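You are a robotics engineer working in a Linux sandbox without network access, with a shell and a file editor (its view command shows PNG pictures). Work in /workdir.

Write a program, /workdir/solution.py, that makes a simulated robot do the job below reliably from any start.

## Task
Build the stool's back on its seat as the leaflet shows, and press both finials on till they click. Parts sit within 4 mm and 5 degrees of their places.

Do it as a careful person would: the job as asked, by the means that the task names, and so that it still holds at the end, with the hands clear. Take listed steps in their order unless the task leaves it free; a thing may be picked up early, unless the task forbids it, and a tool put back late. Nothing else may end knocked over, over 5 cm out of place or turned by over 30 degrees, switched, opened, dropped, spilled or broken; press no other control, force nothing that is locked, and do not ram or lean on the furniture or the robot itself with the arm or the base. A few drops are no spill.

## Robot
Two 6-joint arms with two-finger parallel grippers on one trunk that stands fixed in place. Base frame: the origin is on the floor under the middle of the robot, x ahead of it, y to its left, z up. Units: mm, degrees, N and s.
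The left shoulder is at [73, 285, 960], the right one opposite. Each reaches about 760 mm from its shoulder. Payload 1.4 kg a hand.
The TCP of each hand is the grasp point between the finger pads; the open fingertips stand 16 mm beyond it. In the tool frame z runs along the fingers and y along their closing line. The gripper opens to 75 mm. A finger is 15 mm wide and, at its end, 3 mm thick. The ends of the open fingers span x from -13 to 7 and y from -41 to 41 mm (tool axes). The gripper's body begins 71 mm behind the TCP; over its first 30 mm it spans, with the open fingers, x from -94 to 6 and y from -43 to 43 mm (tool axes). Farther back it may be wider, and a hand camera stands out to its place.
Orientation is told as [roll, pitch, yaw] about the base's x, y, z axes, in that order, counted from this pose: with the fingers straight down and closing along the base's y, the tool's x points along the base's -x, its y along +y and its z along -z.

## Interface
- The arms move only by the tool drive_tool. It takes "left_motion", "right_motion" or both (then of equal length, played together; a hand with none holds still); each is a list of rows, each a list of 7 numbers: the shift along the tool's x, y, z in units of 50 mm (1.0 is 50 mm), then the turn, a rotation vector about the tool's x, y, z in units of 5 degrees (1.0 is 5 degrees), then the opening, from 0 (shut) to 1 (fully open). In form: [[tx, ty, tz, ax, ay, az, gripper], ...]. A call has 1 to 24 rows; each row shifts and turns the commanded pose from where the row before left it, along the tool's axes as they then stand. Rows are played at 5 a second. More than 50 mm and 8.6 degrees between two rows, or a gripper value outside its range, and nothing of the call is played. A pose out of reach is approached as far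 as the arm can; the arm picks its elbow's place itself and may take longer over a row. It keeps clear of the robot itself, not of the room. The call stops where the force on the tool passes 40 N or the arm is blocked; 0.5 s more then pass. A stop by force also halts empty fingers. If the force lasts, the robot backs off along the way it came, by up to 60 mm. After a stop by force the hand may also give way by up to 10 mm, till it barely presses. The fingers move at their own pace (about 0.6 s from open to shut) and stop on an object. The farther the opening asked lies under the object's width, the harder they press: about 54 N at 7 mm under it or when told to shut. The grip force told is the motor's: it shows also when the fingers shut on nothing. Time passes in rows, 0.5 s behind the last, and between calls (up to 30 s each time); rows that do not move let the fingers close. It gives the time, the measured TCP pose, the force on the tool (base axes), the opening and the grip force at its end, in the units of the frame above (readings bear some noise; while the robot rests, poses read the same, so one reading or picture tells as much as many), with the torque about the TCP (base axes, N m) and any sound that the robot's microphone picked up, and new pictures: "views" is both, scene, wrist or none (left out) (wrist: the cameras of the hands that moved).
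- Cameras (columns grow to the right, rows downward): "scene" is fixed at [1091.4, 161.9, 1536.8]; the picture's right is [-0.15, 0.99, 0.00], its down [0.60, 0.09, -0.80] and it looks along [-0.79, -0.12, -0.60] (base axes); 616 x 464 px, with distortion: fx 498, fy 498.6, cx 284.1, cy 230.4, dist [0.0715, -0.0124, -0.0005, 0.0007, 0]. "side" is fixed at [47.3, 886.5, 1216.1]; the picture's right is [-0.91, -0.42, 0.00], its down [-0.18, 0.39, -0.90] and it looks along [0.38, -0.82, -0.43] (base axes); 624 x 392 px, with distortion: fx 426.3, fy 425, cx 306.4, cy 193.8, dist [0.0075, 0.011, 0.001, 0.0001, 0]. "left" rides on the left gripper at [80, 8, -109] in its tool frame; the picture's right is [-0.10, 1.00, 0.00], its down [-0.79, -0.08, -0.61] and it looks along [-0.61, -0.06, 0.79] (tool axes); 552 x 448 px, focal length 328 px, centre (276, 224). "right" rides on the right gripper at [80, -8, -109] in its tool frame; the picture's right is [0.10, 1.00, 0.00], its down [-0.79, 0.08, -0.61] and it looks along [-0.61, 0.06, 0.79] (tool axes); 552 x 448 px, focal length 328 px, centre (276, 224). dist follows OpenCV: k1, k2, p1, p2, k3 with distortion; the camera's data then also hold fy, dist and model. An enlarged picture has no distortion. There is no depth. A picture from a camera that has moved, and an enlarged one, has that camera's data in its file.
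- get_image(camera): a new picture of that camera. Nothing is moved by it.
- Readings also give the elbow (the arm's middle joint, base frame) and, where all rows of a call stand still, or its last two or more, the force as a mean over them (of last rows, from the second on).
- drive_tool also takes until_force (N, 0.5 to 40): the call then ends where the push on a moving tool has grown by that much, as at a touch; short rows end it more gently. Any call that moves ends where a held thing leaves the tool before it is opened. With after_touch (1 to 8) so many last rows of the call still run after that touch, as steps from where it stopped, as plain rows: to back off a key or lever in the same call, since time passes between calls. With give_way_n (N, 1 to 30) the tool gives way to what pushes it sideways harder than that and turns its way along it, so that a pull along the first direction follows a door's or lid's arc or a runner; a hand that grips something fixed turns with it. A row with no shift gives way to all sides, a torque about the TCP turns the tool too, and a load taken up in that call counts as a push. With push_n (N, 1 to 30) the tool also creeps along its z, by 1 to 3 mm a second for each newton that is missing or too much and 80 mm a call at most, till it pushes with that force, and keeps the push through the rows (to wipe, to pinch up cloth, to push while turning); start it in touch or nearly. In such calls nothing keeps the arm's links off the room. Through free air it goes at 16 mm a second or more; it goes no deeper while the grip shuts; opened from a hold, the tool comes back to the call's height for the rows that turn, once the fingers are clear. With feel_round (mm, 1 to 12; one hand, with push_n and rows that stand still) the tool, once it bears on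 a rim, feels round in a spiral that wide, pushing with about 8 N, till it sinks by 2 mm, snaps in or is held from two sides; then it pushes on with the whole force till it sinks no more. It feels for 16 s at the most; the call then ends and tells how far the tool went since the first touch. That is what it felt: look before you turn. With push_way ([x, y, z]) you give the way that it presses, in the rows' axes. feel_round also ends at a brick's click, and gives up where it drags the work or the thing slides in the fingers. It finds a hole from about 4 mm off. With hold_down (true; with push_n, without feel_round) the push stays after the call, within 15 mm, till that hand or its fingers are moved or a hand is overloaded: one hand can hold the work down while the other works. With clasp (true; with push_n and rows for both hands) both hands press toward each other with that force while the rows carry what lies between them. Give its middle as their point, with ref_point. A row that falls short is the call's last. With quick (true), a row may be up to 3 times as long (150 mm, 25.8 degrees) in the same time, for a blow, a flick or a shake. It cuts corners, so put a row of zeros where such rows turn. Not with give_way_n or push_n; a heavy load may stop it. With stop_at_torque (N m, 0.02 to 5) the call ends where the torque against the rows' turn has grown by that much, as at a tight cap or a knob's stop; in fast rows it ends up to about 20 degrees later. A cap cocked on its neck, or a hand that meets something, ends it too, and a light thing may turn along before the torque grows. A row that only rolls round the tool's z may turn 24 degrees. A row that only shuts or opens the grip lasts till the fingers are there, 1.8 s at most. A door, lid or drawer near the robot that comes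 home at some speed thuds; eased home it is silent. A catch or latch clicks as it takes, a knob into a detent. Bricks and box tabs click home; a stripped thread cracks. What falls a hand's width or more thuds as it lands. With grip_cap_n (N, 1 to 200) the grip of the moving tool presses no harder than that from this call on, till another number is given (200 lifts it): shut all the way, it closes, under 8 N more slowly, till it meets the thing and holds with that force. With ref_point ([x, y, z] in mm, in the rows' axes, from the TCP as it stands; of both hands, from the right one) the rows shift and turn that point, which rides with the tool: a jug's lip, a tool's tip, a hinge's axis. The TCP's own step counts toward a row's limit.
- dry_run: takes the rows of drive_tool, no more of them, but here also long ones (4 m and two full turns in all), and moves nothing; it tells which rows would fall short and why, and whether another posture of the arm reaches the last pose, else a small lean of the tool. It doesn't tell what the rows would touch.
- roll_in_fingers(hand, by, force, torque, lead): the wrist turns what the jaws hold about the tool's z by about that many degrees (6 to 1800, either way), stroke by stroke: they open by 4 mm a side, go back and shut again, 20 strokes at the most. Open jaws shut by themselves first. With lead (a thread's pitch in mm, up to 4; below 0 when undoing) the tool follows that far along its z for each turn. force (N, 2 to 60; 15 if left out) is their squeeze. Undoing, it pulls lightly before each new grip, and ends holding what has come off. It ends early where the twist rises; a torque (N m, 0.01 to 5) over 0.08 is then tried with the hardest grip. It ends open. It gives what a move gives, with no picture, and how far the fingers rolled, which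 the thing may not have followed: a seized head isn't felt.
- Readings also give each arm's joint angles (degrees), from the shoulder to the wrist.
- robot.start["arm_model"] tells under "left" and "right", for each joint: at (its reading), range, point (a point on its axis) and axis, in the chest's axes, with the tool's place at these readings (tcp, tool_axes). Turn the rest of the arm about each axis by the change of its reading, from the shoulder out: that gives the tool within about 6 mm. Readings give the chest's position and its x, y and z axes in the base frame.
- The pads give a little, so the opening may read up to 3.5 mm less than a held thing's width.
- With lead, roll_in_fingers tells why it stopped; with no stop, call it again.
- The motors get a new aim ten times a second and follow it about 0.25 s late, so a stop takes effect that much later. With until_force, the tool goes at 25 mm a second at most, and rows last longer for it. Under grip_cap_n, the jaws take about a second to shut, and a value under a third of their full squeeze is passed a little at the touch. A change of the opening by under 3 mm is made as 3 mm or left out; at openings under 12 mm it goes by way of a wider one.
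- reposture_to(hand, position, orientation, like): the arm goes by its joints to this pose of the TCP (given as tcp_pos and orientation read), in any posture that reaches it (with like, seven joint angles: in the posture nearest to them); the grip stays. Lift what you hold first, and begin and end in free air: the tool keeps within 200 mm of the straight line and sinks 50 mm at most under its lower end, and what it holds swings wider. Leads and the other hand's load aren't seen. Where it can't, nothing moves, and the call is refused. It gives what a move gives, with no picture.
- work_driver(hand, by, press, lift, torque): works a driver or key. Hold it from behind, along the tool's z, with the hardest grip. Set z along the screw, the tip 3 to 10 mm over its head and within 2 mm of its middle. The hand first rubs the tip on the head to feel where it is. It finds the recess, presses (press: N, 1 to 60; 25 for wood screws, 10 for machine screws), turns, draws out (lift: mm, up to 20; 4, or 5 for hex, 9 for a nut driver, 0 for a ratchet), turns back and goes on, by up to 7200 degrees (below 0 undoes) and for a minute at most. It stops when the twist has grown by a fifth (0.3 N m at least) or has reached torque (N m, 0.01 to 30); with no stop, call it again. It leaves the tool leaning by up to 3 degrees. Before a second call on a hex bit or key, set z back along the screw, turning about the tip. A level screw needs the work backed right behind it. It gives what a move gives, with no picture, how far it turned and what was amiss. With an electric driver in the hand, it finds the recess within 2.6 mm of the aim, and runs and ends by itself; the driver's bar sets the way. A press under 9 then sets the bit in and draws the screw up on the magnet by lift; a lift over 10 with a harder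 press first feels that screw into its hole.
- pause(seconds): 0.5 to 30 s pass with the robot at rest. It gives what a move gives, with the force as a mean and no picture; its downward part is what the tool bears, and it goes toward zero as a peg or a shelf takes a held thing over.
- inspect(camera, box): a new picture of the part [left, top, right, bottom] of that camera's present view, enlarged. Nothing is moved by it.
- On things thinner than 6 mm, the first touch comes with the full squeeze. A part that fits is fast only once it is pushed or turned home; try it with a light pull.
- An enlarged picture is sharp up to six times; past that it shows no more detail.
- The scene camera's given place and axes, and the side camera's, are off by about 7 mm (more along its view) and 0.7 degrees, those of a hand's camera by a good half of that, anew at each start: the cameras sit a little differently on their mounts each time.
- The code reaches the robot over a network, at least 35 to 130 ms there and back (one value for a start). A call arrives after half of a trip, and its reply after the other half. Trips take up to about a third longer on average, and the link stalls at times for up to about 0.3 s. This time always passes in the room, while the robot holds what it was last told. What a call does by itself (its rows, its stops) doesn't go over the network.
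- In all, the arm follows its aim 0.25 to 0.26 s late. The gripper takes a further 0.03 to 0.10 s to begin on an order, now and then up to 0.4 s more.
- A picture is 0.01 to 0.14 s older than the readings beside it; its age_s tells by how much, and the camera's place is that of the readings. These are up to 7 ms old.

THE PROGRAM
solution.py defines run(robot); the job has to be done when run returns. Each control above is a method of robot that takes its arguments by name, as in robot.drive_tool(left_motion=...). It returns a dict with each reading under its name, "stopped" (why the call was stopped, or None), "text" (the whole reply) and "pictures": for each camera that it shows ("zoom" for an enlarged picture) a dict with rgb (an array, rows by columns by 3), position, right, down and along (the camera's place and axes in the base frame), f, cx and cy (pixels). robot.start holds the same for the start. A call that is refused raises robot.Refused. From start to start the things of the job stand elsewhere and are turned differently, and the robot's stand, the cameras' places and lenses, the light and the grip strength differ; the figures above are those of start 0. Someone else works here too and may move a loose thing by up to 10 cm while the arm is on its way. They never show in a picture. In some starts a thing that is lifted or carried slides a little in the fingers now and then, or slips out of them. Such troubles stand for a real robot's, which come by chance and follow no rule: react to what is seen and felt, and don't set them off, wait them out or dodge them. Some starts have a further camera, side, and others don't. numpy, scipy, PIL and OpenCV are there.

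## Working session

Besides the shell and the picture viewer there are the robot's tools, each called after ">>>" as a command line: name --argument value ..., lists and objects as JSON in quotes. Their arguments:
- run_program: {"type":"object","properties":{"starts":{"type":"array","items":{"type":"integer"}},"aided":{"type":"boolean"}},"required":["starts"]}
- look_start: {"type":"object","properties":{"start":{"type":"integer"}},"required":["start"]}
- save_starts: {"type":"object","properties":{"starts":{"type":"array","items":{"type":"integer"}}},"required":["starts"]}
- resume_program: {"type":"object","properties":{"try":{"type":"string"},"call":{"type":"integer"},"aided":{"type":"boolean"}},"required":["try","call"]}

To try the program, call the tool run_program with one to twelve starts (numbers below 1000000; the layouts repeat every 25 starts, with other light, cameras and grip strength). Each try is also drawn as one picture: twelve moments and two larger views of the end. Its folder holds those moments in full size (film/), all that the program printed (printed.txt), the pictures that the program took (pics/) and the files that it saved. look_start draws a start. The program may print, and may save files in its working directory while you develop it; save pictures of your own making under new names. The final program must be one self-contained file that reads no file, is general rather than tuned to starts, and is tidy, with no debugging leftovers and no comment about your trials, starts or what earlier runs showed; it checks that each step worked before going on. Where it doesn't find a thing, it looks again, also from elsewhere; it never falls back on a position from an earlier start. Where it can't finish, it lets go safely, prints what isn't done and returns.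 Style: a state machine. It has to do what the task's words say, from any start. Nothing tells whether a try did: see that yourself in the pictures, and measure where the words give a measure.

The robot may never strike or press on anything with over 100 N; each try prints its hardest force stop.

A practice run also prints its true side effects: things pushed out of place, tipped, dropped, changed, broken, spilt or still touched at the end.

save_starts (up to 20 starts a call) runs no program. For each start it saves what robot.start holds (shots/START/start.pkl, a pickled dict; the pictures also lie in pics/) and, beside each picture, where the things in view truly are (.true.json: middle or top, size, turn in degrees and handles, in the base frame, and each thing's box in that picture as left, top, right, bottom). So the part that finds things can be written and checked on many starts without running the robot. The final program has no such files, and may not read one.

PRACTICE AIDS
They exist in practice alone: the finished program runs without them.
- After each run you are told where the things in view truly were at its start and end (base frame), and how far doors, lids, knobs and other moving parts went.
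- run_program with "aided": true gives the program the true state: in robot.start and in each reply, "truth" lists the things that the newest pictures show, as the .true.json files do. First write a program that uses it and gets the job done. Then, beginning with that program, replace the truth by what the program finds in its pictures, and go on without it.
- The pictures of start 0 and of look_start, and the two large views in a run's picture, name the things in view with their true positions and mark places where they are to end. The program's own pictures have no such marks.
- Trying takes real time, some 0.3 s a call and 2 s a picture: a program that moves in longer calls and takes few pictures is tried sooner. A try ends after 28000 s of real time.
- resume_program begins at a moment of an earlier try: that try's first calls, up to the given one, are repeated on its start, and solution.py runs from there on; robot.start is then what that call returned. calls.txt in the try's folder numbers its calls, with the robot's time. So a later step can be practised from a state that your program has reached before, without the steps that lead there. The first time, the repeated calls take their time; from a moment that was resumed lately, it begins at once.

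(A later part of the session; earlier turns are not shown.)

```bash
cd /workdir && cat src/b_see.py src/c_parts.py
```

```text
# ---------------------------------------------------------------------------------------- pictures

HOLE_ANGLES = (np.arange(8) - 3.5) * 19.571
HOLES = 132.0 * heading(HOLE_ANGLES)
HOLE_RADII = np.array([9.0] + [6.3] * 6 + [9.0])
HOLE_SHADOWS = HOLES - 0.6 * UP   # the dark disc of a hole lies a little under its rim
FOCAL, PICTURE = 328.5, np.array([552, 448])
HUES = {"pale": (32, 62, 80, 88), "brown": (22, 31, 52, 64), "red": (-20, -10, 25, 32)}  # rising, full, fading


def eye_pose(eye, target, roll, above):
    """A hand camera's pose that shows the target in the part of the picture that the fingers leave free."""
    along = unit(target - eye)
    right = unit(np.cross(UP, along))
    axes = np.stack([right, np.cross(along, right), along], -1)
    return frame(eye, axes=axes) @ spun(roll) @ frame(turn=np.multiply.outer(above, [-1, 0, 0]))


def rays(camera, points):
    """Where points lie in a camera's view, as tangents."""
    local = (points - place(camera)[..., None, :]) @ camera[..., :3, :3]
    return local[..., :2] / np.maximum(local[..., 2:], 1.0)


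def hue_and_strength(rgb):
    logs = np.log(rgb + 4)
    a, b = logs[..., 0] - logs[..., 1], logs[..., 1] - logs[..., 2]
    return np.degrees(np.arctan2(b, a)), np.hypot(a, b)


class View:
    """A picture of a hand camera, with the readings at which it was taken."""

    def __init__(self, arm, picture, space, ignore=()):
        self.arm, self.play, self.space, self.ignore = arm, arm.play, space, ignore
        self.screens = [each.screen() for each in space.arms]
        self.joints = arm.joints_at(picture_pose(picture) @ inverse(arm.mount))
        if np.isnan(self.joints).any():
            self.joints = arm.joints
        self.rgb = np.asarray(picture["rgb"])
        self.focal, self.centre = picture["f"], np.array([picture["cx"], picture["cy"]]) - 0.5
        self.jitter, self.correction = np.zeros(len(ERROR_SPREAD)), np.eye(4)

    @property
    def camera(self):
        tool = self.arm.pose_at(self.joints, self.play, self.arm.error + self.jitter)
        return self.correction @ tool @ self.arm.lens()

    def pixels(self, points):
        return rays(self.camera, points) * self.focal + self.centre

    def frames(self, points):
        pixels = self.pixels(points)
        return ((pixels > 2) & (pixels < np.subtract(self.rgb.shape[1::-1], 3))).all(-1)

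    def shows(self, points):
        return self.frames(points) & self.space.in_sight(place(self.camera), points, self.screens, self.ignore)

    def sample(self, image, pixels):
        count = pixels.size // 2
        grid = np.zeros((count // 512 + 1, 512, 2), np.float32)
        grid.reshape(-1, 2)[:count] = pixels.reshape(-1, 2)
        values = cv2.remap(image, grid, None, cv2.INTER_LINEAR, borderMode=cv2.BORDER_CONSTANT)
        return values.reshape((-1,) + image.shape[2:])[:count].reshape(pixels.shape[:-1] + image.shape[2:])

    @lru_cache(maxsize=4)
    def layer(self, tint):
        """The picture's colours, and as a fourth channel how well they fit wood or paint of this tint."""
        rgb = cv2.GaussianBlur(self.rgb.astype(np.float32), (0, 0), 0.7) / self.arm.white.astype(np.float32)
        hues, strength = hue_and_strength(rgb)
        hues = np.where(self.rgb[..., 0] > 248, np.minimum(hues, 72), hues)
        likeness = np.interp(hues, HUES[tint], [0, 1, 1, 0]) * np.interp(strength, [0.17, 0.28], [0, 1])
        likeness *= np.interp(rgb[..., 0] - rgb[..., 2], [8, 18], [0, 1])
        return np.dstack([rgb, likeness]).astype(np.float32)

    def plan(self, image, low, high, height, step):
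        """A level plane as the picture shows it, and the points of that plane."""
        x, y = np.meshgrid(np.arange(low[0], high[0], step), np.arange(low[1], high[1], step), indexing="ij")
        points = np.stack([x, y, np.full(x.shape, height)], -1)
        return self.sample(image, self.pixels(points)), points

    def dark_discs(self, low, high, step=0.5):
        """Points of the seat's plane at which a round hole shows."""
        red = self.rgb[..., 0].astype(np.float32)
        red = cv2.GaussianBlur(red, (0, 0), 0.5 * max(1, self.focal / FOCAL))
        plan, points = self.plan(red + 1, low, high, HOLE_SHADOWS[0, 2], step)
        found = []
        for radius in np.unique(HOLE_RADII):
            half = int((radius + 3.5) / step)
            distance = np.hypot(*np.mgrid[-half:half + 1, -half:half + 1]) * step
            disc = np.clip((distance - radius) / 1.5 + 0.5, 0, 1).astype(np.float32)
            match = cv2.matchTemplate(plan, disc, cv2.TM_CCOEFF_NORMED)
            for i, j in np.argwhere((match > 0.8) & (match == cv2.dilate(match, np.ones((9, 9)))))[:200]:
                patch, peak = plan[i:i + 2 * half + 1, j:j + 2 * half + 1], match[i - 1:i + 2, j - 1:j + 2]
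                rim = patch[disc == 1]
                if peak.size < 9 or patch.min() < 0.5 or patch[disc == 0].mean() > 0.62 * rim.mean() or rim.mean() < 25:
                    continue
                slope = np.array([peak[2, 1] - peak[0, 1], peak[1, 2] - peak[1, 0], 0]) / 2
                bend = 2 * peak[1, 1] - np.array([peak[2, 1] + peak[0, 1], peak[1, 2] + peak[1, 0], 0]) + 1e-6
                found.append((peak[1, 1], points[i + half, j + half] + step * slope / bend))
        discs = []
        for _, point in sorted(found, key=lambda pair: -pair[0]):
            discs += [point] if all(norm(point - other) > 10 for other in discs) else []
        return np.array(discs).reshape(-1, 3)


# ------------------------------------------------------------------------------------- calibration

class Sighting:
    """The holes that one view showed; it outlives the picture."""

    def __init__(self, view):
        self.joints, self.play = view.joints, view.play
        self.holes, self.seen = np.arange(8), np.zeros((8, 2))
        self.noise = 0.25 / view.focal + 0.12 / norm(HOLES - place(view.camera))

    def linear(self, arm):
        """The holes' predicted rays, their slopes by the arm's errors, and their own scatter."""
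        errors = arm.error + np.vstack([np.zeros(len(arm.error)), 0.01 * np.eye(len(arm.error))])
        cameras = arm.pose_at(self.joints, self.play, errors) @ arm.lens(errors)
        predicted = rays(cameras, HOLE_SHADOWS[self.holes]).reshape(len(errors), -1)
        slopes = (predicted[1:] - predicted[0]).T / 0.01
        scatter = slopes * VIEW_SPREAD ** 2 @ slopes.T + np.diag(np.repeat(self.noise[self.holes], 2) ** 2)
        return predicted[0], slopes, scatter


def match_holes(predicted, covariance, seen):
    """Pairs holes with seen discs so that as many as possible agree with one another."""
    best = 0, {}
    for seed in [(hole, disc) for hole in range(len(predicted) // 2) for disc in range(len(seen))]:
        mean, spread, pairs, worth = predicted, covariance, {}, 0
        while len(pairs) < len(predicted) // 2:
            blocks = np.array([spread[k:k + 2, k:k + 2] for k in range(0, len(mean), 2)]) + 1e-12 * np.eye(2)
            misses = seen - mean.reshape(-1, 1, 2)
            costs = np.einsum("hdi,hij,hdj->hd", misses, np.linalg.inv(blocks), misses)
            costs[list(pairs)], costs[:, list(pairs.values())] = np.inf, np.inf
            doubt = costs + np.linalg.slogdet(blocks)[1][:, None]
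            hole, disc = np.unravel_index(np.where(costs < 16, doubt, np.inf).argmin(), costs.shape) if pairs else seed
            if not costs[hole, disc] < 16:
                break
            gain = spread[:, 2 * hole:2 * hole + 2] @ np.linalg.inv(blocks[hole])
            mean, spread = mean + gain @ misses[hole, disc], spread - gain @ spread[2 * hole:2 * hole + 2]
            pairs[hole], worth = disc, worth + 17 - costs[hole, disc]
        best = max(best, (worth, pairs), key=lambda pair: pair[0])
    return best[1]


def calibrate(arm, rounds=2):
    """Fits the arm's errors to all of its sightings."""
    for _ in range(rounds):
        knowledge, pull = np.diag(arm.spread ** -2.0), (arm.expected - arm.error) / arm.spread ** 2
        for sighting in arm.sightings:
            predicted, slopes, scatter = sighting.linear(arm)
            weighted = np.linalg.solve(scatter, slopes).T
            knowledge, pull = knowledge + weighted @ slopes, pull + weighted @ (sighting.seen.ravel() - predicted)
        arm.doubt = np.linalg.inv(knowledge)
        arm.error = arm.error + arm.doubt @ pull


def register(view, holes=range(8), least=2):
    """Ties a view to the open holes that it shows, and returns their numbers."""
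    arm, sighting = view.arm, Sighting(view)
    reach = 25 if len(arm.sightings) > 2 else 90
    seen = rays(view.camera, view.dark_discs(HOLES.min(0) - reach, HOLES.max(0) + reach))
    sighting.holes = np.array(holes, int)
    if min(len(seen), len(sighting.holes)) < least:
        return []
    predicted, slopes, scatter = sighting.linear(arm)
    rough = 3 if arm.sightings else 30
    pairs = match_holes(predicted, 2 * slopes @ arm.doubt @ slopes.T + rough * scatter, seen)
    if len(pairs) < least:
        return []
    sighting.holes, sighting.seen = sighting.holes[list(pairs)], seen[list(pairs.values())]
    arm.sightings.append(sighting)
    calibrate(arm, 1 if len(arm.sightings) > 5 else 3)
    predicted, slopes, scatter = sighting.linear(arm)
    view.jitter = VIEW_SPREAD ** 2 * (slopes.T @ np.linalg.solve(scatter, sighting.seen.ravel() - predicted))
    return list(sighting.holes)


def find_arc(view):
    """The shift and turn of the arc of holes in a view whose frame is still a guess, or None."""
    discs = view.dark_discs((-260, -380), (420, 380), step=1.0)
    best = 0, None
    for yaw in range(-40, 41, 4):
        pattern = apply(spun(yaw), HOLES)
        for shift in (discs[:, None] - pattern).reshape(-1, 3):
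            misses = norm((pattern + shift)[:, None] - discs).min(1)
            best = max(best, (np.exp(-(misses / 20) ** 2).sum() - abs(yaw) / 60, frame(shift) @ spun(yaw)),
                       key=lambda pair: pair[0])
    return best[1] if best[0] > 5.5 else None


def find_fingertips(views):
    """The camera's shift on the tool, from views of the open fingertips in front of the seat; or None."""
    arm = views[0].arm
    warmth = np.max([view.rgb / arm.white @ [1, 0, -1] for view in views], 0).astype(np.float32)
    warmth = cv2.GaussianBlur(warmth, (0, 0), 0.6)
    tips = FINGERTIP + np.outer([-1, 1], [0, arm.width / 2 + 1.5, 0])
    sights = []
    for left, top in (rays(arm.mount, tips) * FOCAL + views[0].centre - [28, 32]).astype(int):
        patch = cv2.resize(warmth[top:top + 64, left:left + 56], None, fx=4, fy=4, interpolation=cv2.INTER_CUBIC)
        dark = patch < (np.median(patch[:40]) + np.percentile(patch[150:], 12)) / 2
        count, labels = cv2.connectedComponents(dark.astype(np.uint8))
        finger = dark & (labels == np.bincount(labels[-1][dark[-1]], minlength=count).argmax())
        row = finger.any(1).argmax()
        if not 0 < row < 215 or not 11 < finger[row + 40].sum() / 4 < 21:
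            return None
        pixel = [left + (np.nonzero(finger[row + 4:row + 16])[1].mean() + 0.5) / 4 - 0.5, top + row / 4 - 0.5]
        sights.append(arm.mount[:3, :3] @ np.r_[(pixel - views[0].centre) / FOCAL, 1])
    sights = np.array(sights)
    depths, misfit = np.linalg.lstsq(np.c_[-sights[0], sights[1]], tips[1] - tips[0], rcond=None)[:2]
    return (tips - sights * depths[:, None]).mean(0) - place(arm.mount) if misfit[0] < 6 else None


def table_white(views):
    """The colour of the grey table top beside the seat, scaled to a mean of one."""
    ring = np.concatenate([radius * heading(np.arange(-100, 101, 3)) + TABLE * UP for radius in (195, 215, 235)])
    colours = np.vstack([view.sample(view.rgb, view.pixels(ring[None]))[0] for view in views]).astype(float)
    colours = colours[(colours.min(1) > 50) & (colours.max(1) < 250) & (hue_and_strength(colours)[1] < 0.38)]
    return np.median(colours / colours.mean(1, keepdims=True), 0) if len(colours) > 20 else np.ones(3)


# ------------------------------------------------------------------------------------------- parts

class Part:
    """A kind of part. Its shape is points on its edges, each with the normals of the two faces that meet there."""

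    def __init__(self, name, tint, edges, balls):
        self.name, self.tint, self.edges, self.balls = name, tint, np.array(edges, float), np.array(balls, float)
        self.middle = self.balls[:, :3].mean(0)
        self.turned, self.width = False, 0.0
        self.light_grip = 200                 # the grip in which it is lowered into place
        self.lying = np.eye(4)                # its pose when it lies on a top with its middle over the origin
        self.probes = np.zeros((0, 7))        # centre, radius and direction of slices, for a quick search
        self.grasps = np.zeros((0, 4, 4))     # tool poses in the part's frame
        self.grasp_costs, self.last_grasp_costs = np.zeros(0), np.zeros(0)

    def outline(self, eye):
        """The edge points on the outline as seen from eye (in the part's frame), and their outward normals."""
        points, *faces = np.moveaxis(self.edges, 1, 0)
        first, second = ((normals * (eye - points)).sum(1) for normals in faces)
        normals = faces[0] * abs(second)[:, None] + faces[1] * abs(first)[:, None]
        points, normals = points[first * second < 0], unit(normals[first * second < 0])
        if self is FINIAL:  # its collar may be in line with its ball
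            free = norm(np.cross(self.middle - points, unit(eye - points))) > 13.8
            points, normals = points[free], normals[free]
        return points, normals

    def lay(self, pitch, height):
        turned = frame(turn=[0, pitch, 0])
        self.lying = frame(-at(turned, self.middle) * [1, 1, 0] + height * UP) @ turned

    def allow(self, grasps, costs, last_costs):
        """Keeps the grasps in which the part is clear of the palm and the camera."""
        body = moved_balls(grasps, hand_balls(self.width)[2 * len(FINGER_SHAPE):])
        clear = (ball_distance(body[..., :3], [self.balls]) - body[..., 3]).min(-1) > 0
        self.grasps, self.grasp_costs, self.last_grasp_costs = grasps[clear], costs[clear], last_costs[clear]

    def twins(self, pose, rolls=(0,)):
        """The poses that look the same as this one and are worth trying for a grasp."""
        if not self.turned:
            return pose[None]
        if lean(pose) < 35:
            return pose @ spun(np.arange(0, 360, 7.5))
        return pose @ spun(bearing(pose[2, :3]) + np.add.outer([0, 180], rolls).ravel())


def combinations(*choices):
    return [grid.ravel() for grid in np.meshgrid(*choices)]


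def turned_part(name, profile, spacing):
    """A part turned on a lathe, from its heights and radii; the origin is the middle of its lower end."""
    profile = np.array(profile, float)
    corners = np.vstack([[0, 0], profile, [profile[-1, 0], 0]])
    faces = unit(np.diff(corners, axis=0)) * [1, -1]

    def normal(face, angle):
< truncated lines 282-309 >
               np.where((tilts > 45) & (tilts < 80), ((tilts - 56) / 7) ** 2, np.inf))
    return part


def make_finial():
    ball = [(22 - 15 * np.cos(angle), 15 * np.sin(angle)) for angle in np.radians(np.arange(40, 175, 12))]
    part = turned_part("finial", [(0, 11), (4, 11), (8, 8.5)] + ball, 3.0)
    part.width, part.middle, part.balls = 30.0, 22 * UP, np.array([[0, 0, 22, 15], [0, 0, 7, 10.0]])
    part.lay(79, 10.8)
    part.probes = np.array([np.r_[part.balls[0], way] for way in np.vstack([heading(np.arange(0, 360, 45)), UP, -UP])])
    across, last = np.arange(-45, 126, 5), np.arange(0, 41, 5)
    styles = np.array([(-34, 4), (-24, 4), (-10, 4), (5, 4), (20, 4), (35, 4), (45, 4), (43, 9), (46, 9), (49, 9), (44, 12), (46, 12)])
    yaws, numbers = combinations(np.arange(0, 360, 12), range(len(styles)))
    tilts, depths = styles[numbers].T
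    askew = inverse(part.lying) @ hand_pose(15 * UP, yaws, tilts) @ frame(np.outer(-depths, UP))
    part.allow(np.vstack([hand_pose(part.middle, 0, np.r_[last, across]) @ frame(-4 * UP), askew]),
               np.r_[0 * last, 0 * across, depths / 2 + 8 * np.sin(np.radians(yaws)) ** 2],
               np.r_[((last - 10) / 12) ** 2, np.full(len(across) + len(yaws), np.inf)])
    return part


def make_rail(inner=117.0, outer=147.0, span=75.0, height=32.0):
    """The origin is the middle of its arc, level with its underside."""
    edges, levels = [], np.arange(2, height, 4)
    for radius, out in ((inner, -1), (outer, 1)):
        for a in np.linspace(-span, span, 51):
            edges += [(radius * heading(a) + z * UP, out * heading(a), up * UP) for z, up in ((0, -1), (height, 1))]
            edges += [(radius * heading(a) + z * UP, out * heading(a - 1.5), out * heading(a + 1.5))
                      for z in levels if out > 0]
    for a in (-span, span):
        end = heading(a + np.sign(a) * 90)
        edges += [(radius * heading(a) + z * UP, end, up * UP)
                  for radius in np.arange(inner + 2, outer, 3) for z, up in ((0, -1), (height, 1))]
        edges += [(radius * heading(a) + z * UP, end, out * heading(a))
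                  for radius, out in ((inner, -1), (outer, 1)) for z in np.arange(1.5, height, 3)]
    angles = np.linspace(6 - span, span - 6, 19)
    part = Part("rail", "brown", edges, np.c_[132 * heading(angles) + height / 2 * UP, np.full(19, 18.0)])
    part.width, part.middle = outer - inner, np.array([88.6, 0, height / 2])
    part.lay(0, 0)
    ends = [np.r_[ball[:3], 16, way * unit(ball[:3] * [1, 1, 0])] for ball in part.balls[[0, -1]] for way in (1, -1)]
    sides = [np.r_[ball[:3], 20, heading(a + way)] for ball, a in zip(part.balls, angles) for way in (90, -90)]
    part.probes = np.array(2 * ends + sides + 2 * ends)
    angles, ways, tilts = combinations(np.arange(-50, 51, 5), [90, -90], np.arange(-20, 46, 5))
    part.allow(hand_pose(132 * heading(angles) + 20 * UP, angles + ways, tilts), (angles / 25) ** 2, (tilts / 40) ** 2)
    return part


def joined(pieces):
    """Parts in their places, as one shape."""
    edges = [part.edges @ pose[:3, :3].T + np.outer([1, 0, 0], place(pose)) for part, pose in pieces]
    return Part("group", pieces[0][0].tint, np.vstack(edges), np.vstack([moved_balls(pose, part.balls) for part, pose in pieces]))


SPINDLE = make_peg("spindle", [(0, 6), (24, 6), (52, 8.5), (68, 8.5), (144, 5), (158, 5), (164, 2.75)], 17, 64)
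POST = make_peg("post", [(0, 8), (20, 8), (20, 12), (36, 12), (42.5, 9.5), (59, 12), (88, 12), (134, 9.5), (142, 13),
                         (150, 13), (150, 8), (180, 8), (183, 6.5), (183, 5), (191, 5), (194, 3.5)], 24, 72)
FINIAL, RAIL = make_finial(), make_rail()
PIN = turned_part("pin", [(0, 8), (3, 6.5), (3, 5), (11, 5), (14, 3.5)], 1.0)  # what the rail leaves free of a post
WORK_AREA = np.array([[-230.0, -610], [350, 600]])
RACK_TOP, RACK_FLOOR, RACK_RIM = -3.0, -23.0, 25.0
PLAIN, SURE, CERTAIN = 0.35, 0.55, 0.8  # shares of its outline at which a part counts as seen


def edge_scores(view, part, poses, points, normals, reach):
    """How well the picture shows an edge of this part at each point, for each pose; and where it is too dark."""
    local = (inverse(view.camera) @ poses).astype(np.float32)
    spots = apply(local, points.astype(np.float32))
    turned = normals.astype(np.float32) @ local[:, :3, :3].transpose(0, 2, 1)
    tangents = spots[..., :2] / np.maximum(spots[..., 2:], 1)
    pixels, outward = tangents * view.focal + view.centre, unit(turned[..., :2] - tangents * turned[..., 2:])
    deep, inner, outer, far = (view.sample(view.layer(part.tint), pixels + way * outward)
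                               for way in (-reach - 1.5, -reach, reach, reach + 1.5))
    step = np.log((inner[..., :3] + 12) / (outer[..., :3] + 12))
    mean = step.mean(-1, keepdims=True)
    contrast = np.sqrt(0.3 * mean[..., 0] ** 2 + 1.5 * ((step - mean) ** 2).sum(-1))
    fading = np.clip((deep[..., 3] - far[..., 3]) / 0.3, -1, 1)
    scores = np.minimum(deep[..., 3] / 0.3, 1) * (0.7 * contrast / (contrast + 0.15) + 0.3 * fading)
    dark = (deep[..., 0] < 45) & (deep[..., 3] < 0.15)
    return np.where(dark, 0.25, scores), dark


def fit(part, views, pose, spread, about=None, rounds=20):
    """The pose near this one whose outline the views show best, and the share of the outline that they show.

    spread is the doubt in shift and turn along the axes of the frame about.
    """
    about = frame(at(pose, part.middle)) if about is None else about
    spread = np.array(spread, float)

    def posed(changes):
        return about @ frame(changes[:, :3] * spread[:3], changes[:, 3:] * spread[3:]) @ inverse(about) @ pose

    def outlines(best):
        for view in views:
            points, normals = part.outline(place(inverse(best) @ view.camera))
            shown = view.shows(apply(best, points))
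            if shown.sum() > 5:
                yield view, points[shown], normals[shown]

    def ranked(changes, shown, reach):
        poses, worth = posed(changes), -0.25 * (changes ** 2).sum(1)
        for view, points, normals in shown:
            worth += edge_scores(view, part, poses, points, normals, reach)[0].sum(1)
        return changes[np.argsort(-worth)]

    trials = np.vstack([np.zeros(6), 1.2 * CHANCE.normal(size=(60 * rounds, 6))]) * (spread > 0)
    lines = (np.eye(6)[spread > 0, None] * np.linspace(-1, 1, 17)[:, None] ** 3).reshape(-1, 6) * 2
    for number, reach in enumerate(np.geomspace(3.5, 1.0, rounds)):
        if number % 4 == 0:
            shown = list(outlines(posed(trials[:1])[0]))
        elite = ranked(trials, shown, reach)[:max(12, 40 - 2 * number)]
        a, b, c = elite[CHANCE.integers(len(elite), size=(3, 110))]
        noise = CHANCE.normal(size=a.shape) * (CHANCE.random(a.shape) < 0.35) * 0.6 * 0.85 ** number * (spread > 0)
        trials = np.vstack([elite, a + CHANCE.uniform(0, 0.9, (len(a), 1)) * (b - c) + noise]
                           + [elite[0] + lines] * (number % 3 == 1))
    best = posed(trials[:4].mean(0)[None])
    results = [edge_scores(view, part, best, points, normals, 1.5) for view, points, normals in outlines(best[0])]
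    good = sum((scores > 0.38).sum() for scores, _ in results)
    return best[0], good / (sum((1 - 0.7 * dark).sum() for _, dark in results) + 5)


def peaks(image, least, apart):
    """The local maxima of an image that reach least, highest first."""
    tops = np.argwhere((image >= least) & (image == cv2.dilate(image, np.ones((apart, apart)))))
    return [tuple(top) for top in tops[np.argsort(-image[tuple(tops.T)])]]


def find_pegs(views, low, high):
    """The spindles and posts that stand in the rack between two corners, as part and pose."""
    columns = []
    for height in np.arange(12, 130, 13):
        plans = [view.plan(view.layer("pale"), low, high, height, 2.0) for view in views]
        pale = [np.where(plan[..., 0] < 40, 0.5, np.minimum(plan[..., 3] / 0.6, 1)) for plan, _ in plans]
        columns.append(np.prod(np.array(pale) + 0.05, 0) ** (1.5 / len(views)))
    standing, points = cv2.GaussianBlur(np.mean(columns, 0).astype(np.float32), (0, 0), 1.5), plans[0][1]
    feet = [frame(np.r_[points[spot][:2], RACK_FLOOR]) for spot in peaks(standing, 0.5, 19)[:14]]
    pegs = []
    for part, count, least in ((POST, 2, SURE), (SPINDLE, 6, PLAIN)):
        fits = [fit(part, views, foot, [3, 3, 1, 0.8, 0.8, 0], rounds=10) for foot in feet]
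        best = [k for k in np.argsort([-quality for _, quality in fits])[:count] if fits[k][1] > least]
        pegs += [(part, frame(np.r_[at(fits[k][0], part.middle)[:2], RACK_FLOOR])) for k in best]
        feet = [foot for k, foot in enumerate(feet) if k not in best]
    return pegs


def find_red_blocks(views, low, high, step=3.0):
    """The corners of the red things on the table (the rack and the seat's stops), the largest first."""
    votes = []
    for view in views:
        (red, points), (pale, _) = (view.plan(view.layer(tint), low, high, -9.0, step) for tint in ("red", "pale"))
        votes.append(np.where((red[..., 3] < 0.5) & ((red[..., 0] < 75) | (pale[..., 3] > 0.5)), 0, 2 * red[..., 3] - 1))
    red = cv2.GaussianBlur(np.sum(votes, 0).astype(np.float32), (0, 0), 1.0) > 0.4
    _, _, stats, _ = cv2.connectedComponentsWithStats(cv2.morphologyEx(red.astype(np.uint8), cv2.MORPH_OPEN, np.ones((3, 3))))
    return [(points[top, left, :2], points[top + rows - 1, left + columns - 1, :2])
            for left, top, columns, rows, area in sorted(stats[1:], key=lambda row: -row[4]) if area * step ** 2 > 300]


def share_shown(part, view, pose):
    if not view.frames(at(pose, part.middle)[None])[0]:
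        return 0.0
    return view.shows(apply(pose, part.outline(place(inverse(pose) @ view.camera))[0][::3])).mean()


def likely_poses(part, view, low, high):
    """Poses in which the part might lie on a top between two corners, and how well their slices match the view."""
    step = 8.0 if part is RAIL else 4.0
    x, y = combinations(np.arange(low[0], high[0], step), np.arange(low[1], high[1], step))
    spots = np.c_[x, y, 0 * x]
    spots[:, 2] = view.space.ground(spots)
    turns = spun(np.arange(0, 360, 360 if part is FINIAL else 8)) @ part.lying
    eye, (red, _, _, likeness) = place(view.camera), cv2.split(view.layer(part.tint))
    if part.turned:
        likeness *= np.clip(4 * (red / (cv2.blur(red, (61, 61)) + 1) - 0.7), 0, 1)
    for ball in [ball for name, balls in view.space.things.items() if name not in view.ignore for ball in balls]:
        if view.frames(ball[None, :3])[0]:
            radius = (ball[3] + 5) * view.focal / norm(ball[:3] - eye) + 2
            cv2.circle(likeness, view.pixels(ball[None, :3])[0].astype(int).tolist(), int(radius), 0, -1)
    core = apply(turns, part.probes[[len(part.probes) // 2], :3])[:, 0]
    likely = np.nonzero(view.sample(likeness, view.pixels(spots + core[:, None])) > 0.3)
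    poses, scores = frame(spots[likely[1]]) @ turns[likely[0]], []
    for some in np.array_split(poses, len(poses) // 2000 + 1):
        centres = apply(some, part.probes[:, :3])
        across = unit(np.cross(part.probes[:, 4:] @ some[:, :3, :3].transpose(0, 2, 1), centres - eye))
        inner, outer = (view.sample(likeness, view.pixels(centres + across * reach[:, None]))
                        for reach in (0.5 * part.probes[:, 3], part.probes[:, 3] + 5))
        scores.append(np.minimum(inner - outer, 0.5).mean(1))
    scores = np.concatenate(scores)
    poses, scores = poses[scores > 0.05], scores[scores > 0.05]
    free = view.space.gap(moved_balls(poses, part.balls), view.ignore) > -8
    return poses[free], scores[free]


def find_lying(part, views, low, high):
    """Poses in which the views agree that this part lies on a top, with their quality, the best first."""
    tables = [likely_poses(part, view, low, high) for view in views]
    middles = [at(poses, part.middle) for poses, _ in tables]
    guesses = []
    for (poses, scores), own in zip(tables, middles):
        left = scores.copy()
        for _ in range(5):
            if left.max(initial=0) < 0.15:
                break
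            pose, middle = poses[left.argmax()], own[left.argmax()]
            left[norm(own - middle) < 25] = 0
            opinions = [(others[norm(theirs - middle) < 14].max(initial=0), norm(place(view.camera) - middle), view)
                        for view, (_, others), theirs in zip(views, tables, middles) if share_shown(part, view, pose) > 0.7]
            if opinions:
                support = sum(score for score, _, _ in opinions) / (len(opinions) + 0.3)
                guesses.append((support, pose, max(opinions, key=lambda opinion: opinion[0] - opinion[1] / 2000)[2]))
    found = []
    for support, pose, view in sorted(guesses, key=lambda guess: -guess[0]):
        if support > 0.12 and len(found) < 4 and all(norm(at(pose, part.middle) - at(other, part.middle)) > 25 for other, _ in found):
            found.append(settle(part, [view], pose, rounds=10))
    return sorted((pair for pair in found if pair[1] > SURE), key=lambda pair: -pair[1])


def settle(part, views, pose, rounds=20):
    """Fits a part that rests near this pose. It has no quality off the bench, mostly hidden or inside another thing."""
    pose, quality = fit_resting(part, views, pose, rounds)
    middle, balls, view = at(pose, part.middle)[:2], moved_balls(pose, part.balls), views[0]
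    others = [thing for name, thing in view.space.things.items() if name not in view.ignore and part.turned]
    return pose, quality * ((WORK_AREA[0] < middle).all() and (middle < WORK_AREA[1]).all()
                            and max(share_shown(part, view, pose) for view in views) > 0.5
                            and (ball_distance(balls[:, :3], others) - balls[:, 3]).min() > -7)


def fit_resting(part, views, pose, rounds):
    """A finial may have rolled, fallen or stood up, and a peg may lie either way."""
    middle = at(pose, part.middle)
    about = frame(middle) @ spun(bearing(pose[:3, 2]))
    if part is RAIL:
        return fit(part, views, pose, [6, 6, 1, 0.3, 0.3, 7], frame(place(pose)), rounds + 4)
    if part is FINIAL:
        ground = middle * [1, 1, 0] + (middle[2] - (22 if lean(pose) < 35 else 15)) * UP
        trials = [(frame(ground), [5, 5, 1.5, 0, 0, 0])]
        trials += [(frame(ground) @ spun(yaw) @ part.lying, [5, 5, 1.5, 0, 0, 25]) for yaw in range(0, 360, 60)]
        pose, spread = max(((fit(part, views, guess, spread, rounds=8), spread) for guess, spread in trials),
                           key=lambda trial: trial[0][1])
        return fit(part, views, pose[0], np.array(spread) / 2, rounds=rounds)
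    if lean(pose) < 35:
        return fit(part, views, pose, [3, 3, 2, 1, 1, 0], rounds=rounds)
    leaning = len(views) > 1
    return max((fit(part, views, about @ spun(yaw) @ inverse(about) @ pose, [8, 4, 2 + 6 * leaning, 0, 1.5 + 5 * leaning, 5],
                    about, rounds) for yaw in (0, 180)), key=lambda trial: trial[1])
```

```bash
cd /workdir && sed -n 55,92p src/c_parts.py; cat src/d_bench.py src/e_plan.py
```

```text
    corners = np.vstack([[0, 0], profile, [profile[-1, 0], 0]])
    faces = unit(np.diff(corners, axis=0)) * [1, -1]

    def normal(face, angle):
        return face[0] * heading(angle) + face[1] * UP

    edges = []
    for start, end, face in zip(corners[:-1], corners[1:], faces):
        count = round(norm(end - start) / spacing) * (face[0] > 0.3)
        for height, radius in start + np.outer((np.arange(count) + 0.5) / max(count, 1), end - start):
            edges += [(radius * heading(a) + height * UP, normal(face, a - 5), normal(face, a + 5))
                      for a in np.arange(0, 360, 10)]
    for (height, radius), below, above in zip(profile, faces[:-1], faces[1:]):
        if below[0] * above[1] > below[1] * above[0]:
            edges += [(radius * heading(a) + height * UP, normal(below, a), normal(above, a))
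                      for a in np.linspace(0, 360, int(2 * np.pi * radius / 1.5), endpoint=False)]
    widest = profile[:, 1].max()
    heights = np.linspace(profile[0, 1], profile[-1, 0] - profile[-1, 1], int(profile[-1, 0] / widest) + 1)
    balls = [[0, 0, height, np.interp(height + np.array([-4, 0, 4]), *profile.T).max()] for height in heights]
    part = Part(name, "pale", edges, balls)
    part.turned = True
    return part


def make_peg(name, profile, width, belly):
    part = turned_part(name, profile, 4.5)
    part.width, part.light_grip = width, 4
    part.lay(90, width / 2)
    part.probes = np.array([np.r_[ball, way * UP] for ball in part.balls[::2] for way in (1, -1)])
    heights, depths, tilts = combinations([belly, belly + 30], [0, 9], np.arange(-86, 87, 4))
    costs = (heights > belly) * 3.0 + depths / 4
    part.allow(hand_pose(np.outer(heights, UP), 0, tilts) @ frame(np.outer(-depths, UP)), costs,
               np.where((tilts > 45) & (tilts < 80), ((tilts - 56) / 7) ** 2, np.inf))
    return part


def make_finial():
    ball = [(22 - 15 * np.cos(angle), 15 * np.sin(angle)) for angle in np.radians(np.arange(40, 175, 12))]


# ------------------------------------------------------------------------------------------- bench

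ARC_MIDDLE = np.array([95.0, 0, 0])
PARKED = np.array([-12.0, -12, 100, 62, 90, 0])
FIXTURES = {
    "table": box([-600, -1200, TABLE - 100], [900, 1200, TABLE]),
    "seat": box([-146, -161, TABLE], [30, 161, 0], 25),
    "seat's round": box([-161, -161, TABLE], [161, 161, 0], 161),
    "leaflet": box([212, 110, TABLE], [500, 560, 240]),
}


class Bench:
    """The two arms, their cameras and what is known to stand round them."""

    def __init__(self, robot):
        self.robot = robot
        self.arms = self.left, self.right = Arm(robot, "left"), Arm(robot, "right")
        self.space = Space(self.arms)
        self.space.boxes["unseen"] = box([-600, -1200, TABLE - 100], [900, 1200, 165])

    def other(self, arm):
        return self.right if arm is self.left else self.left

    def nearest_first(self, point):
        return sorted(self.arms, key=lambda arm: norm(arm.foot - point))

    def picture(self, arm, around=None, ignore=()):
        """A new view; with around, enlarged to show those points."""
        if around is None:
            picture = self.robot.get_image(camera=arm.name)["pictures"][arm.name]
        else:
            pixels = rays(arm.pose @ arm.lens(), around) * FOCAL + PICTURE / 2
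            size = PICTURE * np.clip(((np.ptp(pixels, axis=0) + 50) / PICTURE).max(), 0.25, 1)
            low = np.clip((pixels.min(0) + pixels.max(0) - size) / 2, 0, PICTURE - size)
            picture = self.robot.inspect(camera=arm.name, box=[int(edge) for edge in (*low, *low + size)])["pictures"]["zoom"]
        return View(arm, picture, self.space, ignore)

    def park(self, arm):
        if abs(arm.joints - PARKED).max() > 5:
            arm.sweep(self.space.route(arm, PARKED))

    def travel(self, arm, pose):
        """Takes the hand to a pose; the other arm makes way first where it has to."""
        goal, other = arm.solve(pose), self.other(arm)
        if room(goal) < 1:
            raise Trouble(f"the {arm.name} arm cannot reach the place")
        balls = arm.balls(np.linspace(arm.joints, goal, 12)[4:])
        if (ball_distance(balls[..., :3], [other.balls(other.joints)], 100.0) - balls[..., 3]).min() < 45:
            self.park(other)
        try:
            waypoints = self.space.route(arm, goal)
        except Trouble:
            self.park(other)
            waypoints = self.space.route(arm, goal)
        arm.sweep(waypoints)

    def go_look(self, arm, target, azimuth, elevation, distance, roll=0.0, above=16.0, see=None, ignore=()):
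        """Brings the camera near the wanted place, where it is free and sees the points see; False if it cannot."""
        changes = CHANCE.normal(size=(400, 5)) * np.linspace(0, 1.8, 400)[:, None]
        wanted = np.array([azimuth, elevation, distance, roll, above])
        azimuth, elevation, distance, roll, above = (wanted + changes * [14, 7, 0.12 * distance, 12, 2.0]).T
        elevation = np.radians(np.minimum(elevation, 86))[:, None]
        eyes = target + distance[:, None] * (np.cos(elevation) * heading(azimuth) + np.sin(elevation) * UP)
        joints = arm.solve(eye_pose(eyes, target, roll, above) @ inverse(arm.lens()))
        good = np.flatnonzero(room(joints) > 7)
        good = good[self.space.clearance(arm, joints[good]) > 25][:150]
        costs = (changes[good] ** 2).sum(1)
        if see is not None and len(good):
            costs -= 60 * self.space.in_sight(eyes[good], see, [self.other(arm).screen()], ignore).mean(1)
        for goal in joints[good[np.argsort(costs)][:3]]:
            try:
                waypoints = self.space.route(arm, goal)
            except Trouble:
                continue
            arm.sweep(waypoints)
            return True
        return False

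    def look_down(self, target, turn=0.0, elevation=60, distance=330, **options):
        """A view of a point by the nearer arm that can take one, from that arm's side turned by turn; or None."""
        for arm, scale in product(self.nearest_first(target), (1, 1.35)):
            other = self.other(arm)
            if norm((place(other.pose) - target)[:2]) < 260:
                self.park(other)
            arm.opening = FULL_OPENING
            if self.go_look(arm, target, bearing(arm.foot - target) + arm.side * turn, elevation, scale * distance, **options):
                return self.picture(arm, ignore=options.get("ignore", ()))
        return None

    def find_seat(self):
        """Finds the arc of holes and makes it the frame of all places."""
        arm = self.left
        for target in [(70, 0, 0), (70, 140, 0), (70, -140, 0), (200, 0, 0), (-30, 0, 0)]:
            if not self.go_look(arm, np.array(target, float), 170, 53, 420):
                continue
            view = self.picture(arm)
            arc = find_arc(view)
            if arc is None:
                continue
            for each in self.arms:
                each.expected[SHIFT] = at(inverse(arc), SHOULDERS[each.name] - FIRST_LOOK)
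                each.expected[0] = -each.side * turn_of(arc)[2]
                each.spread[0], each.spread[SHIFT] = 5, 35
                each.error, each.doubt = each.expected.copy(), np.diag(each.spread ** 2)
            if register(view, least=6):
                self.space.boxes = dict(FIXTURES)
                self.space.boxes["unseen left"] = box([-200, 230, TABLE], [900, 1200, 120])
                self.space.boxes["unseen right"] = box([-200, -1200, TABLE], [900, -215, 175])
                return view
            for each in self.arms:
                each.error[SHIFT], each.error[0] = SHOULDERS[each.name] - FIRST_LOOK, 0
        raise Trouble("the seat's holes were not found")

    def learn_arm(self, arm):
        """Looks at the holes from several sides, to learn the arm's errors and the camera's place and tint."""
        home, views = bearing(arm.foot - ARC_MIDDLE), []
        for azimuth, elevation, distance, roll in [
                (0, 55, 380, 0), (-28, 45, 330, 25), (25, 40, 330, -25), (0, 55, 290, 35), (-8, 22, 260, 0),
                (-35, 30, 270, -20), (15, 50, 300, 0), (-15, 35, 300, 10), (0, 45, 350, -15)]:
            if len(views) < 5 and self.go_look(arm, ARC_MIDDLE, home + arm.side * azimuth, elevation, distance, roll):
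                view = self.picture(arm)
                views += [view] if register(view, least=5) else []
        if len(views) < 4:
            raise Trouble(f"the {arm.name} arm's errors could not be learnt")
        arm.white, close_views = table_white(views), []
        for azimuth in (0, 20, -20, 35):
            if self.go_look(arm, np.zeros(3), home + azimuth, 48, 250, above=6):
                close_views.append(self.picture(arm))
                shift = find_fingertips(close_views)
                if shift is not None:
                    arm.expected[LENS_SHIFT], arm.spread[LENS_SHIFT] = shift, [0.7, 0.4, 0.9]
                    calibrate(arm, 3)
                    register(close_views[-1])
                    arm.learnt = True
                    return views + close_views
        raise Trouble(f"the {arm.name} fingertips were not found")

    def survey(self, views):
        """Maps the rack and the seat's stops and adds to the views; returns the pegs in the rack as part and pose."""
        for x, y, elevation in [(20, 350, 58), (-110, -340, 74), (40, -340, 60), (220, -300, 54)]:
            views += filter(None, [self.look_down(np.array([x, y, TABLE]), 0, elevation, 450, above=19)])
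        blocks = find_red_blocks(views, *WORK_AREA)
        if not blocks or (blocks[0][1] - blocks[0][0]).min() < 90:
            raise Trouble("the rack was not found")
        middle, rack_views = np.r_[np.mean(blocks[0], 0), 40], []
        for turn in (-15, 35, -52):
            rack_views += filter(None, [self.look_down(middle, turn, 50, 400, above=17)])
        if len(rack_views) < 2:
            raise Trouble("the rack could not be looked at")
        views += rack_views
        for number, (low, high) in enumerate(find_red_blocks(views, *WORK_AREA)):
            self.space.boxes[f"block {number}"] = box([*low, TABLE], [*high, -12 if number else RACK_TOP])
        low, high, _ = self.space.boxes["block 0"]
        pegs = find_pegs(rack_views, low - 10, high + 10)
        feet = np.array([place(pose)[:2] for _, pose in pegs])
        if len(pegs) > 5:  # they tell the rack's place better than its outline does
            self.space.boxes["block 0"] = box([*feet.min(0) - RACK_RIM, TABLE], [*feet.max(0) + RACK_RIM, RACK_TOP])
        return pegs


# ---------------------------------------------------------------------------------------- planning

SPARE = 26.0      # how much wider than a part the fingers open
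LIFT = 45.0


class Goal:
    """A place in the finished back.

    Its part first meets the others at entry above it; the points marks must be in line by then. The mates
    are shapes that stand in place before it, each with the doubt about its pose.
    """

    def __init__(self, name, part, origin, entry, tolerance=1.2, marks=((0, 0, 0),), mates=()):
        self.name, self.part, self.pose = name, part, frame(origin)
        self.entry, self.tolerance, self.marks, self.mates = entry, tolerance, np.array(marks, float), mates

    def holds(self, pose):
        """Whether a part with this pose sits in this place."""
        misses = apply(pose, self.marks) - apply(self.pose, self.marks)
        return norm(misses[:, :2]).max() < 9 and abs(misses[:, 2].mean()) < 3.8 and lean(pose) < 4.5


POST_HOLES = {"left": 7, "right": 0}
PEG_GOALS = {hole: Goal(f"spindle {hole}", SPINDLE, HOLES[hole] - 20 * UP, 20) for hole in range(6, 0, -1)}
PEG_GOALS.update({hole: Goal(f"{side} post", POST, HOLES[hole] - 20 * UP, 20) for side, hole in POST_HOLES.items()})
ALL_PEGS = joined([(goal.part, goal.pose) for goal in PEG_GOALS.values()])
RAIL_GOAL = Goal("rail", RAIL, 130 * UP, 44, 2.2, HOLES[[0, 7]], [(ALL_PEGS, [2, 2, 1.5, 0.25, 0.25, 0.25])])
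FINIAL_GOALS = [Goal(f"{side} finial", FINIAL, HOLES[hole] + 162 * UP, 12,
                     mates=[(ALL_PEGS, [2, 2, 0.8, 0.25, 0.25, 0.25]),
                            (joined([(PIN, frame(HOLES[hole] + 160 * UP))]), [1.5, 1.5, 0.5, 0, 0, 0])])
                for side, hole in POST_HOLES.items()]
GOALS = [*PEG_GOALS.values(), RAIL_GOAL, *FINIAL_GOALS]
BUILT_BACK = {goal.name: moved_balls(goal.pose, goal.part.balls) for goal in GOALS if goal.part is not FINIAL}


class Piece:
    """One of the parts on the bench, where it was last seen."""

    def __init__(self, name, part, pose):
        self.name, self.part, self.pose = name, part, pose
        self.fresh = False    # whether it has been seen closely since the last move
        self.guessed = False  # whether only a search has shown it so far

    @property
    def racked(self):
        return self.part in (SPINDLE, POST) and lean(self.pose) < 35 and norm(place(self.pose)) > 170


class Move:
    """One carry: an arm takes a piece with the hand at a pose and brings it to a stop or, with none, to the goal."""

    def __init__(self, cost, piece, goal, arm, hand, grasp, stop):
        self.cost, self.piece, self.goal, self.arm, self.stop = cost, piece, goal, arm, stop
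        self.hand, self.grasp, self.failures = hand, grasp, 0


class Planner:
    """Chooses arms and grasps, and stops at which a part is put down and taken anew."""

    STOP_COST = 14.0

    def __init__(self, space):
        self.space = space

    def rate(self, arm, piece, poses, grasps, rise=LIFT):
        """For each pose of the piece and each grasp, the cost (infinite where it cannot be done) and the hand's pose."""
        twins = [piece.part.twins(pose, (0, -12, 12) if len(poses) == 1 else (0,)) for pose in poses]
        hands = np.concatenate(twins)[:, None] @ grasps
        able = (abs(hands[..., 2, 1]) < 0.35) & (hands[..., 2, 2] < 0.1)
        joints = arm.solve(np.array([hands[able], frame(rise * UP) @ hands[able], hands[able] @ frame([0, 0, -BACK_OFF])]))
        rooms, gaps = room(joints).min(0), np.full(able.sum(), -99.0)
        gaps[rooms > 4] = self.space.clearance(arm, joints[:, rooms > 4], piece.part.width + SPARE,
                                               ignore=[piece.name, "left", "right"], laden=False).min(0)
        strain = ((joints[0, :, 4] - 90) / 40) ** 2 + ((20 - rooms).clip(0) / 6) ** 2 + ((14 - gaps).clip(0) / 4) ** 2
        strain += norm(place(hands[able]) - arm.foot) / 200 + 40 * (gaps < 2)
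        for pose in arm.shunned:
            alike = (hands[able][:, :3, :3] * pose[:3, :3]).sum((1, 2)) > 1 + 2 * np.cos(np.radians(22))
            strain += 10 * alike * (norm(place(hands[able]) - place(pose)) < 35)
        costs = np.full(able.shape, np.inf)
        costs[able] = np.where(gaps > -6, strain + (hands[able][:, 2, 1] / 0.2) ** 2, np.inf)
        ends = np.cumsum([len(each) for each in twins])
        best = np.array([first + costs[first:last].argmin(0) for first, last in zip(np.r_[0, ends], ends)])
        return costs[best, np.arange(len(grasps))], hands[best, np.arange(len(grasps))]

    def stops(self, piece):
        """Free places to put the piece down, and their costs: the rail beside the seat, the others on it."""
        part = piece.part
        if part is RAIL:
            x, y, yaws = combinations([-20, 15, 50], np.sign(at(piece.pose, part.middle)[1]) * np.array([335, 375]), range(0, 360, 15))
        elif part is FINIAL:
            x, y, yaws = combinations([-112, -70], [-105, -35, 35, 105], range(0, 360, 20))
        else:
            x, y, yaws = combinations([-40], [-55, 0, 55], range(0, 360, 20))
        poses = frame(np.c_[x, y, 0 * x + TABLE * (part is RAIL)]) @ spun(yaws) @ part.lying
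        if part is FINIAL:
            poses = np.vstack([poses, frame(np.c_[x, y, 0 * x][yaws == 0])])
        gaps = self.space.gap(moved_balls(poses, part.balls), [piece.name])
        costs = ((45 - gaps).clip(0) / 15) ** 2 + (part is FINIAL) * (place(poses)[:, 0] + 120) / 25
        return poses[gaps > 18], costs[gaps > 18]

    def best_move(self, piece, goal, with_stops):
        """The first move of the cheapest way to the goal; its cost is infinite where there is none."""
        part, arms, tables = piece.part, self.space.arms, []
        later = Planner(self.space.supposing(self.space.things | BUILT_BACK)) if part is FINIAL else self
        stops, stop_costs = later.stops(piece) if with_stops else (np.zeros((0, 4, 4)), np.zeros(0))
        for arm in arms:
            first, hands = self.rate(arm, piece, [piece.pose], part.grasps)
            last = later.rate(arm, piece, [goal.pose], part.grasps, goal.entry + 25)[0] + part.last_grasp_costs
            worth_trying = np.union1d(*(np.argsort(costs[0] + part.grasp_costs)[:30] for costs in (first, last)))
            if part.turned:
                worth_trying = np.union1d(worth_trying, np.flatnonzero(part.grasp_costs < 2.5))
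            between = np.full((len(stops), len(part.grasps)), np.inf)
            if len(stops):
                between[:, worth_trying] = later.rate(arm, piece, stops, part.grasps[worth_trying])[0]
            taking = np.vstack([first, between]) + part.grasp_costs
            if part is FINIAL:  # it goes on its pin only after standing upright, which leaves no doubt about its axis
                taking[np.ix_(lean(np.array([piece.pose, *stops])) > 35, np.isfinite(part.last_grasp_costs))] = np.inf
            tables.append((taking, np.vstack([between, last]), hands[0]))
        to_go = np.r_[np.full(len(stops), np.inf), 0]
        for _ in range(3):
            onward = [(taking[1:] + (putting + to_go[:, None]).min(0)).min(1) for taking, putting, _ in tables]
            to_go[:-1] = np.min(onward, 0) + stop_costs + self.STOP_COST
        totals = np.array([taking[0] + putting + to_go[:, None] for taking, putting, _ in tables])
        which, stop, grasp = np.unravel_index(totals.argmin(), totals.shape)
        return Move(totals.min(), piece, goal, arms[which], tables[which][2][grasp], part.grasps[grasp], [*stops, None][stop])

    def plan(self, pieces, goals):
        """The best next move for any of these pieces and goals, or None."""
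        for with_stops, limit in ((False, 24), (True, np.inf)):
            move = min((self.best_move(piece, goal, with_stops) for piece in pieces for goal in goals), key=lambda move: move.cost)
            if move.cost < limit:
                return move
        return None

    def ease(self, piece):
        return min((self.rate(arm, piece, [piece.pose], piece.part.grasps)[0] + piece.part.grasp_costs).min()
                   for arm in self.space.arms)

    def gets_shut_in(self, piece):
        """Whether the piece is easier to take now than with the rack empty and the back built."""
        return self.ease(piece) + 1.5 < Planner(self.space.supposing(BUILT_BACK)).ease(piece)
```

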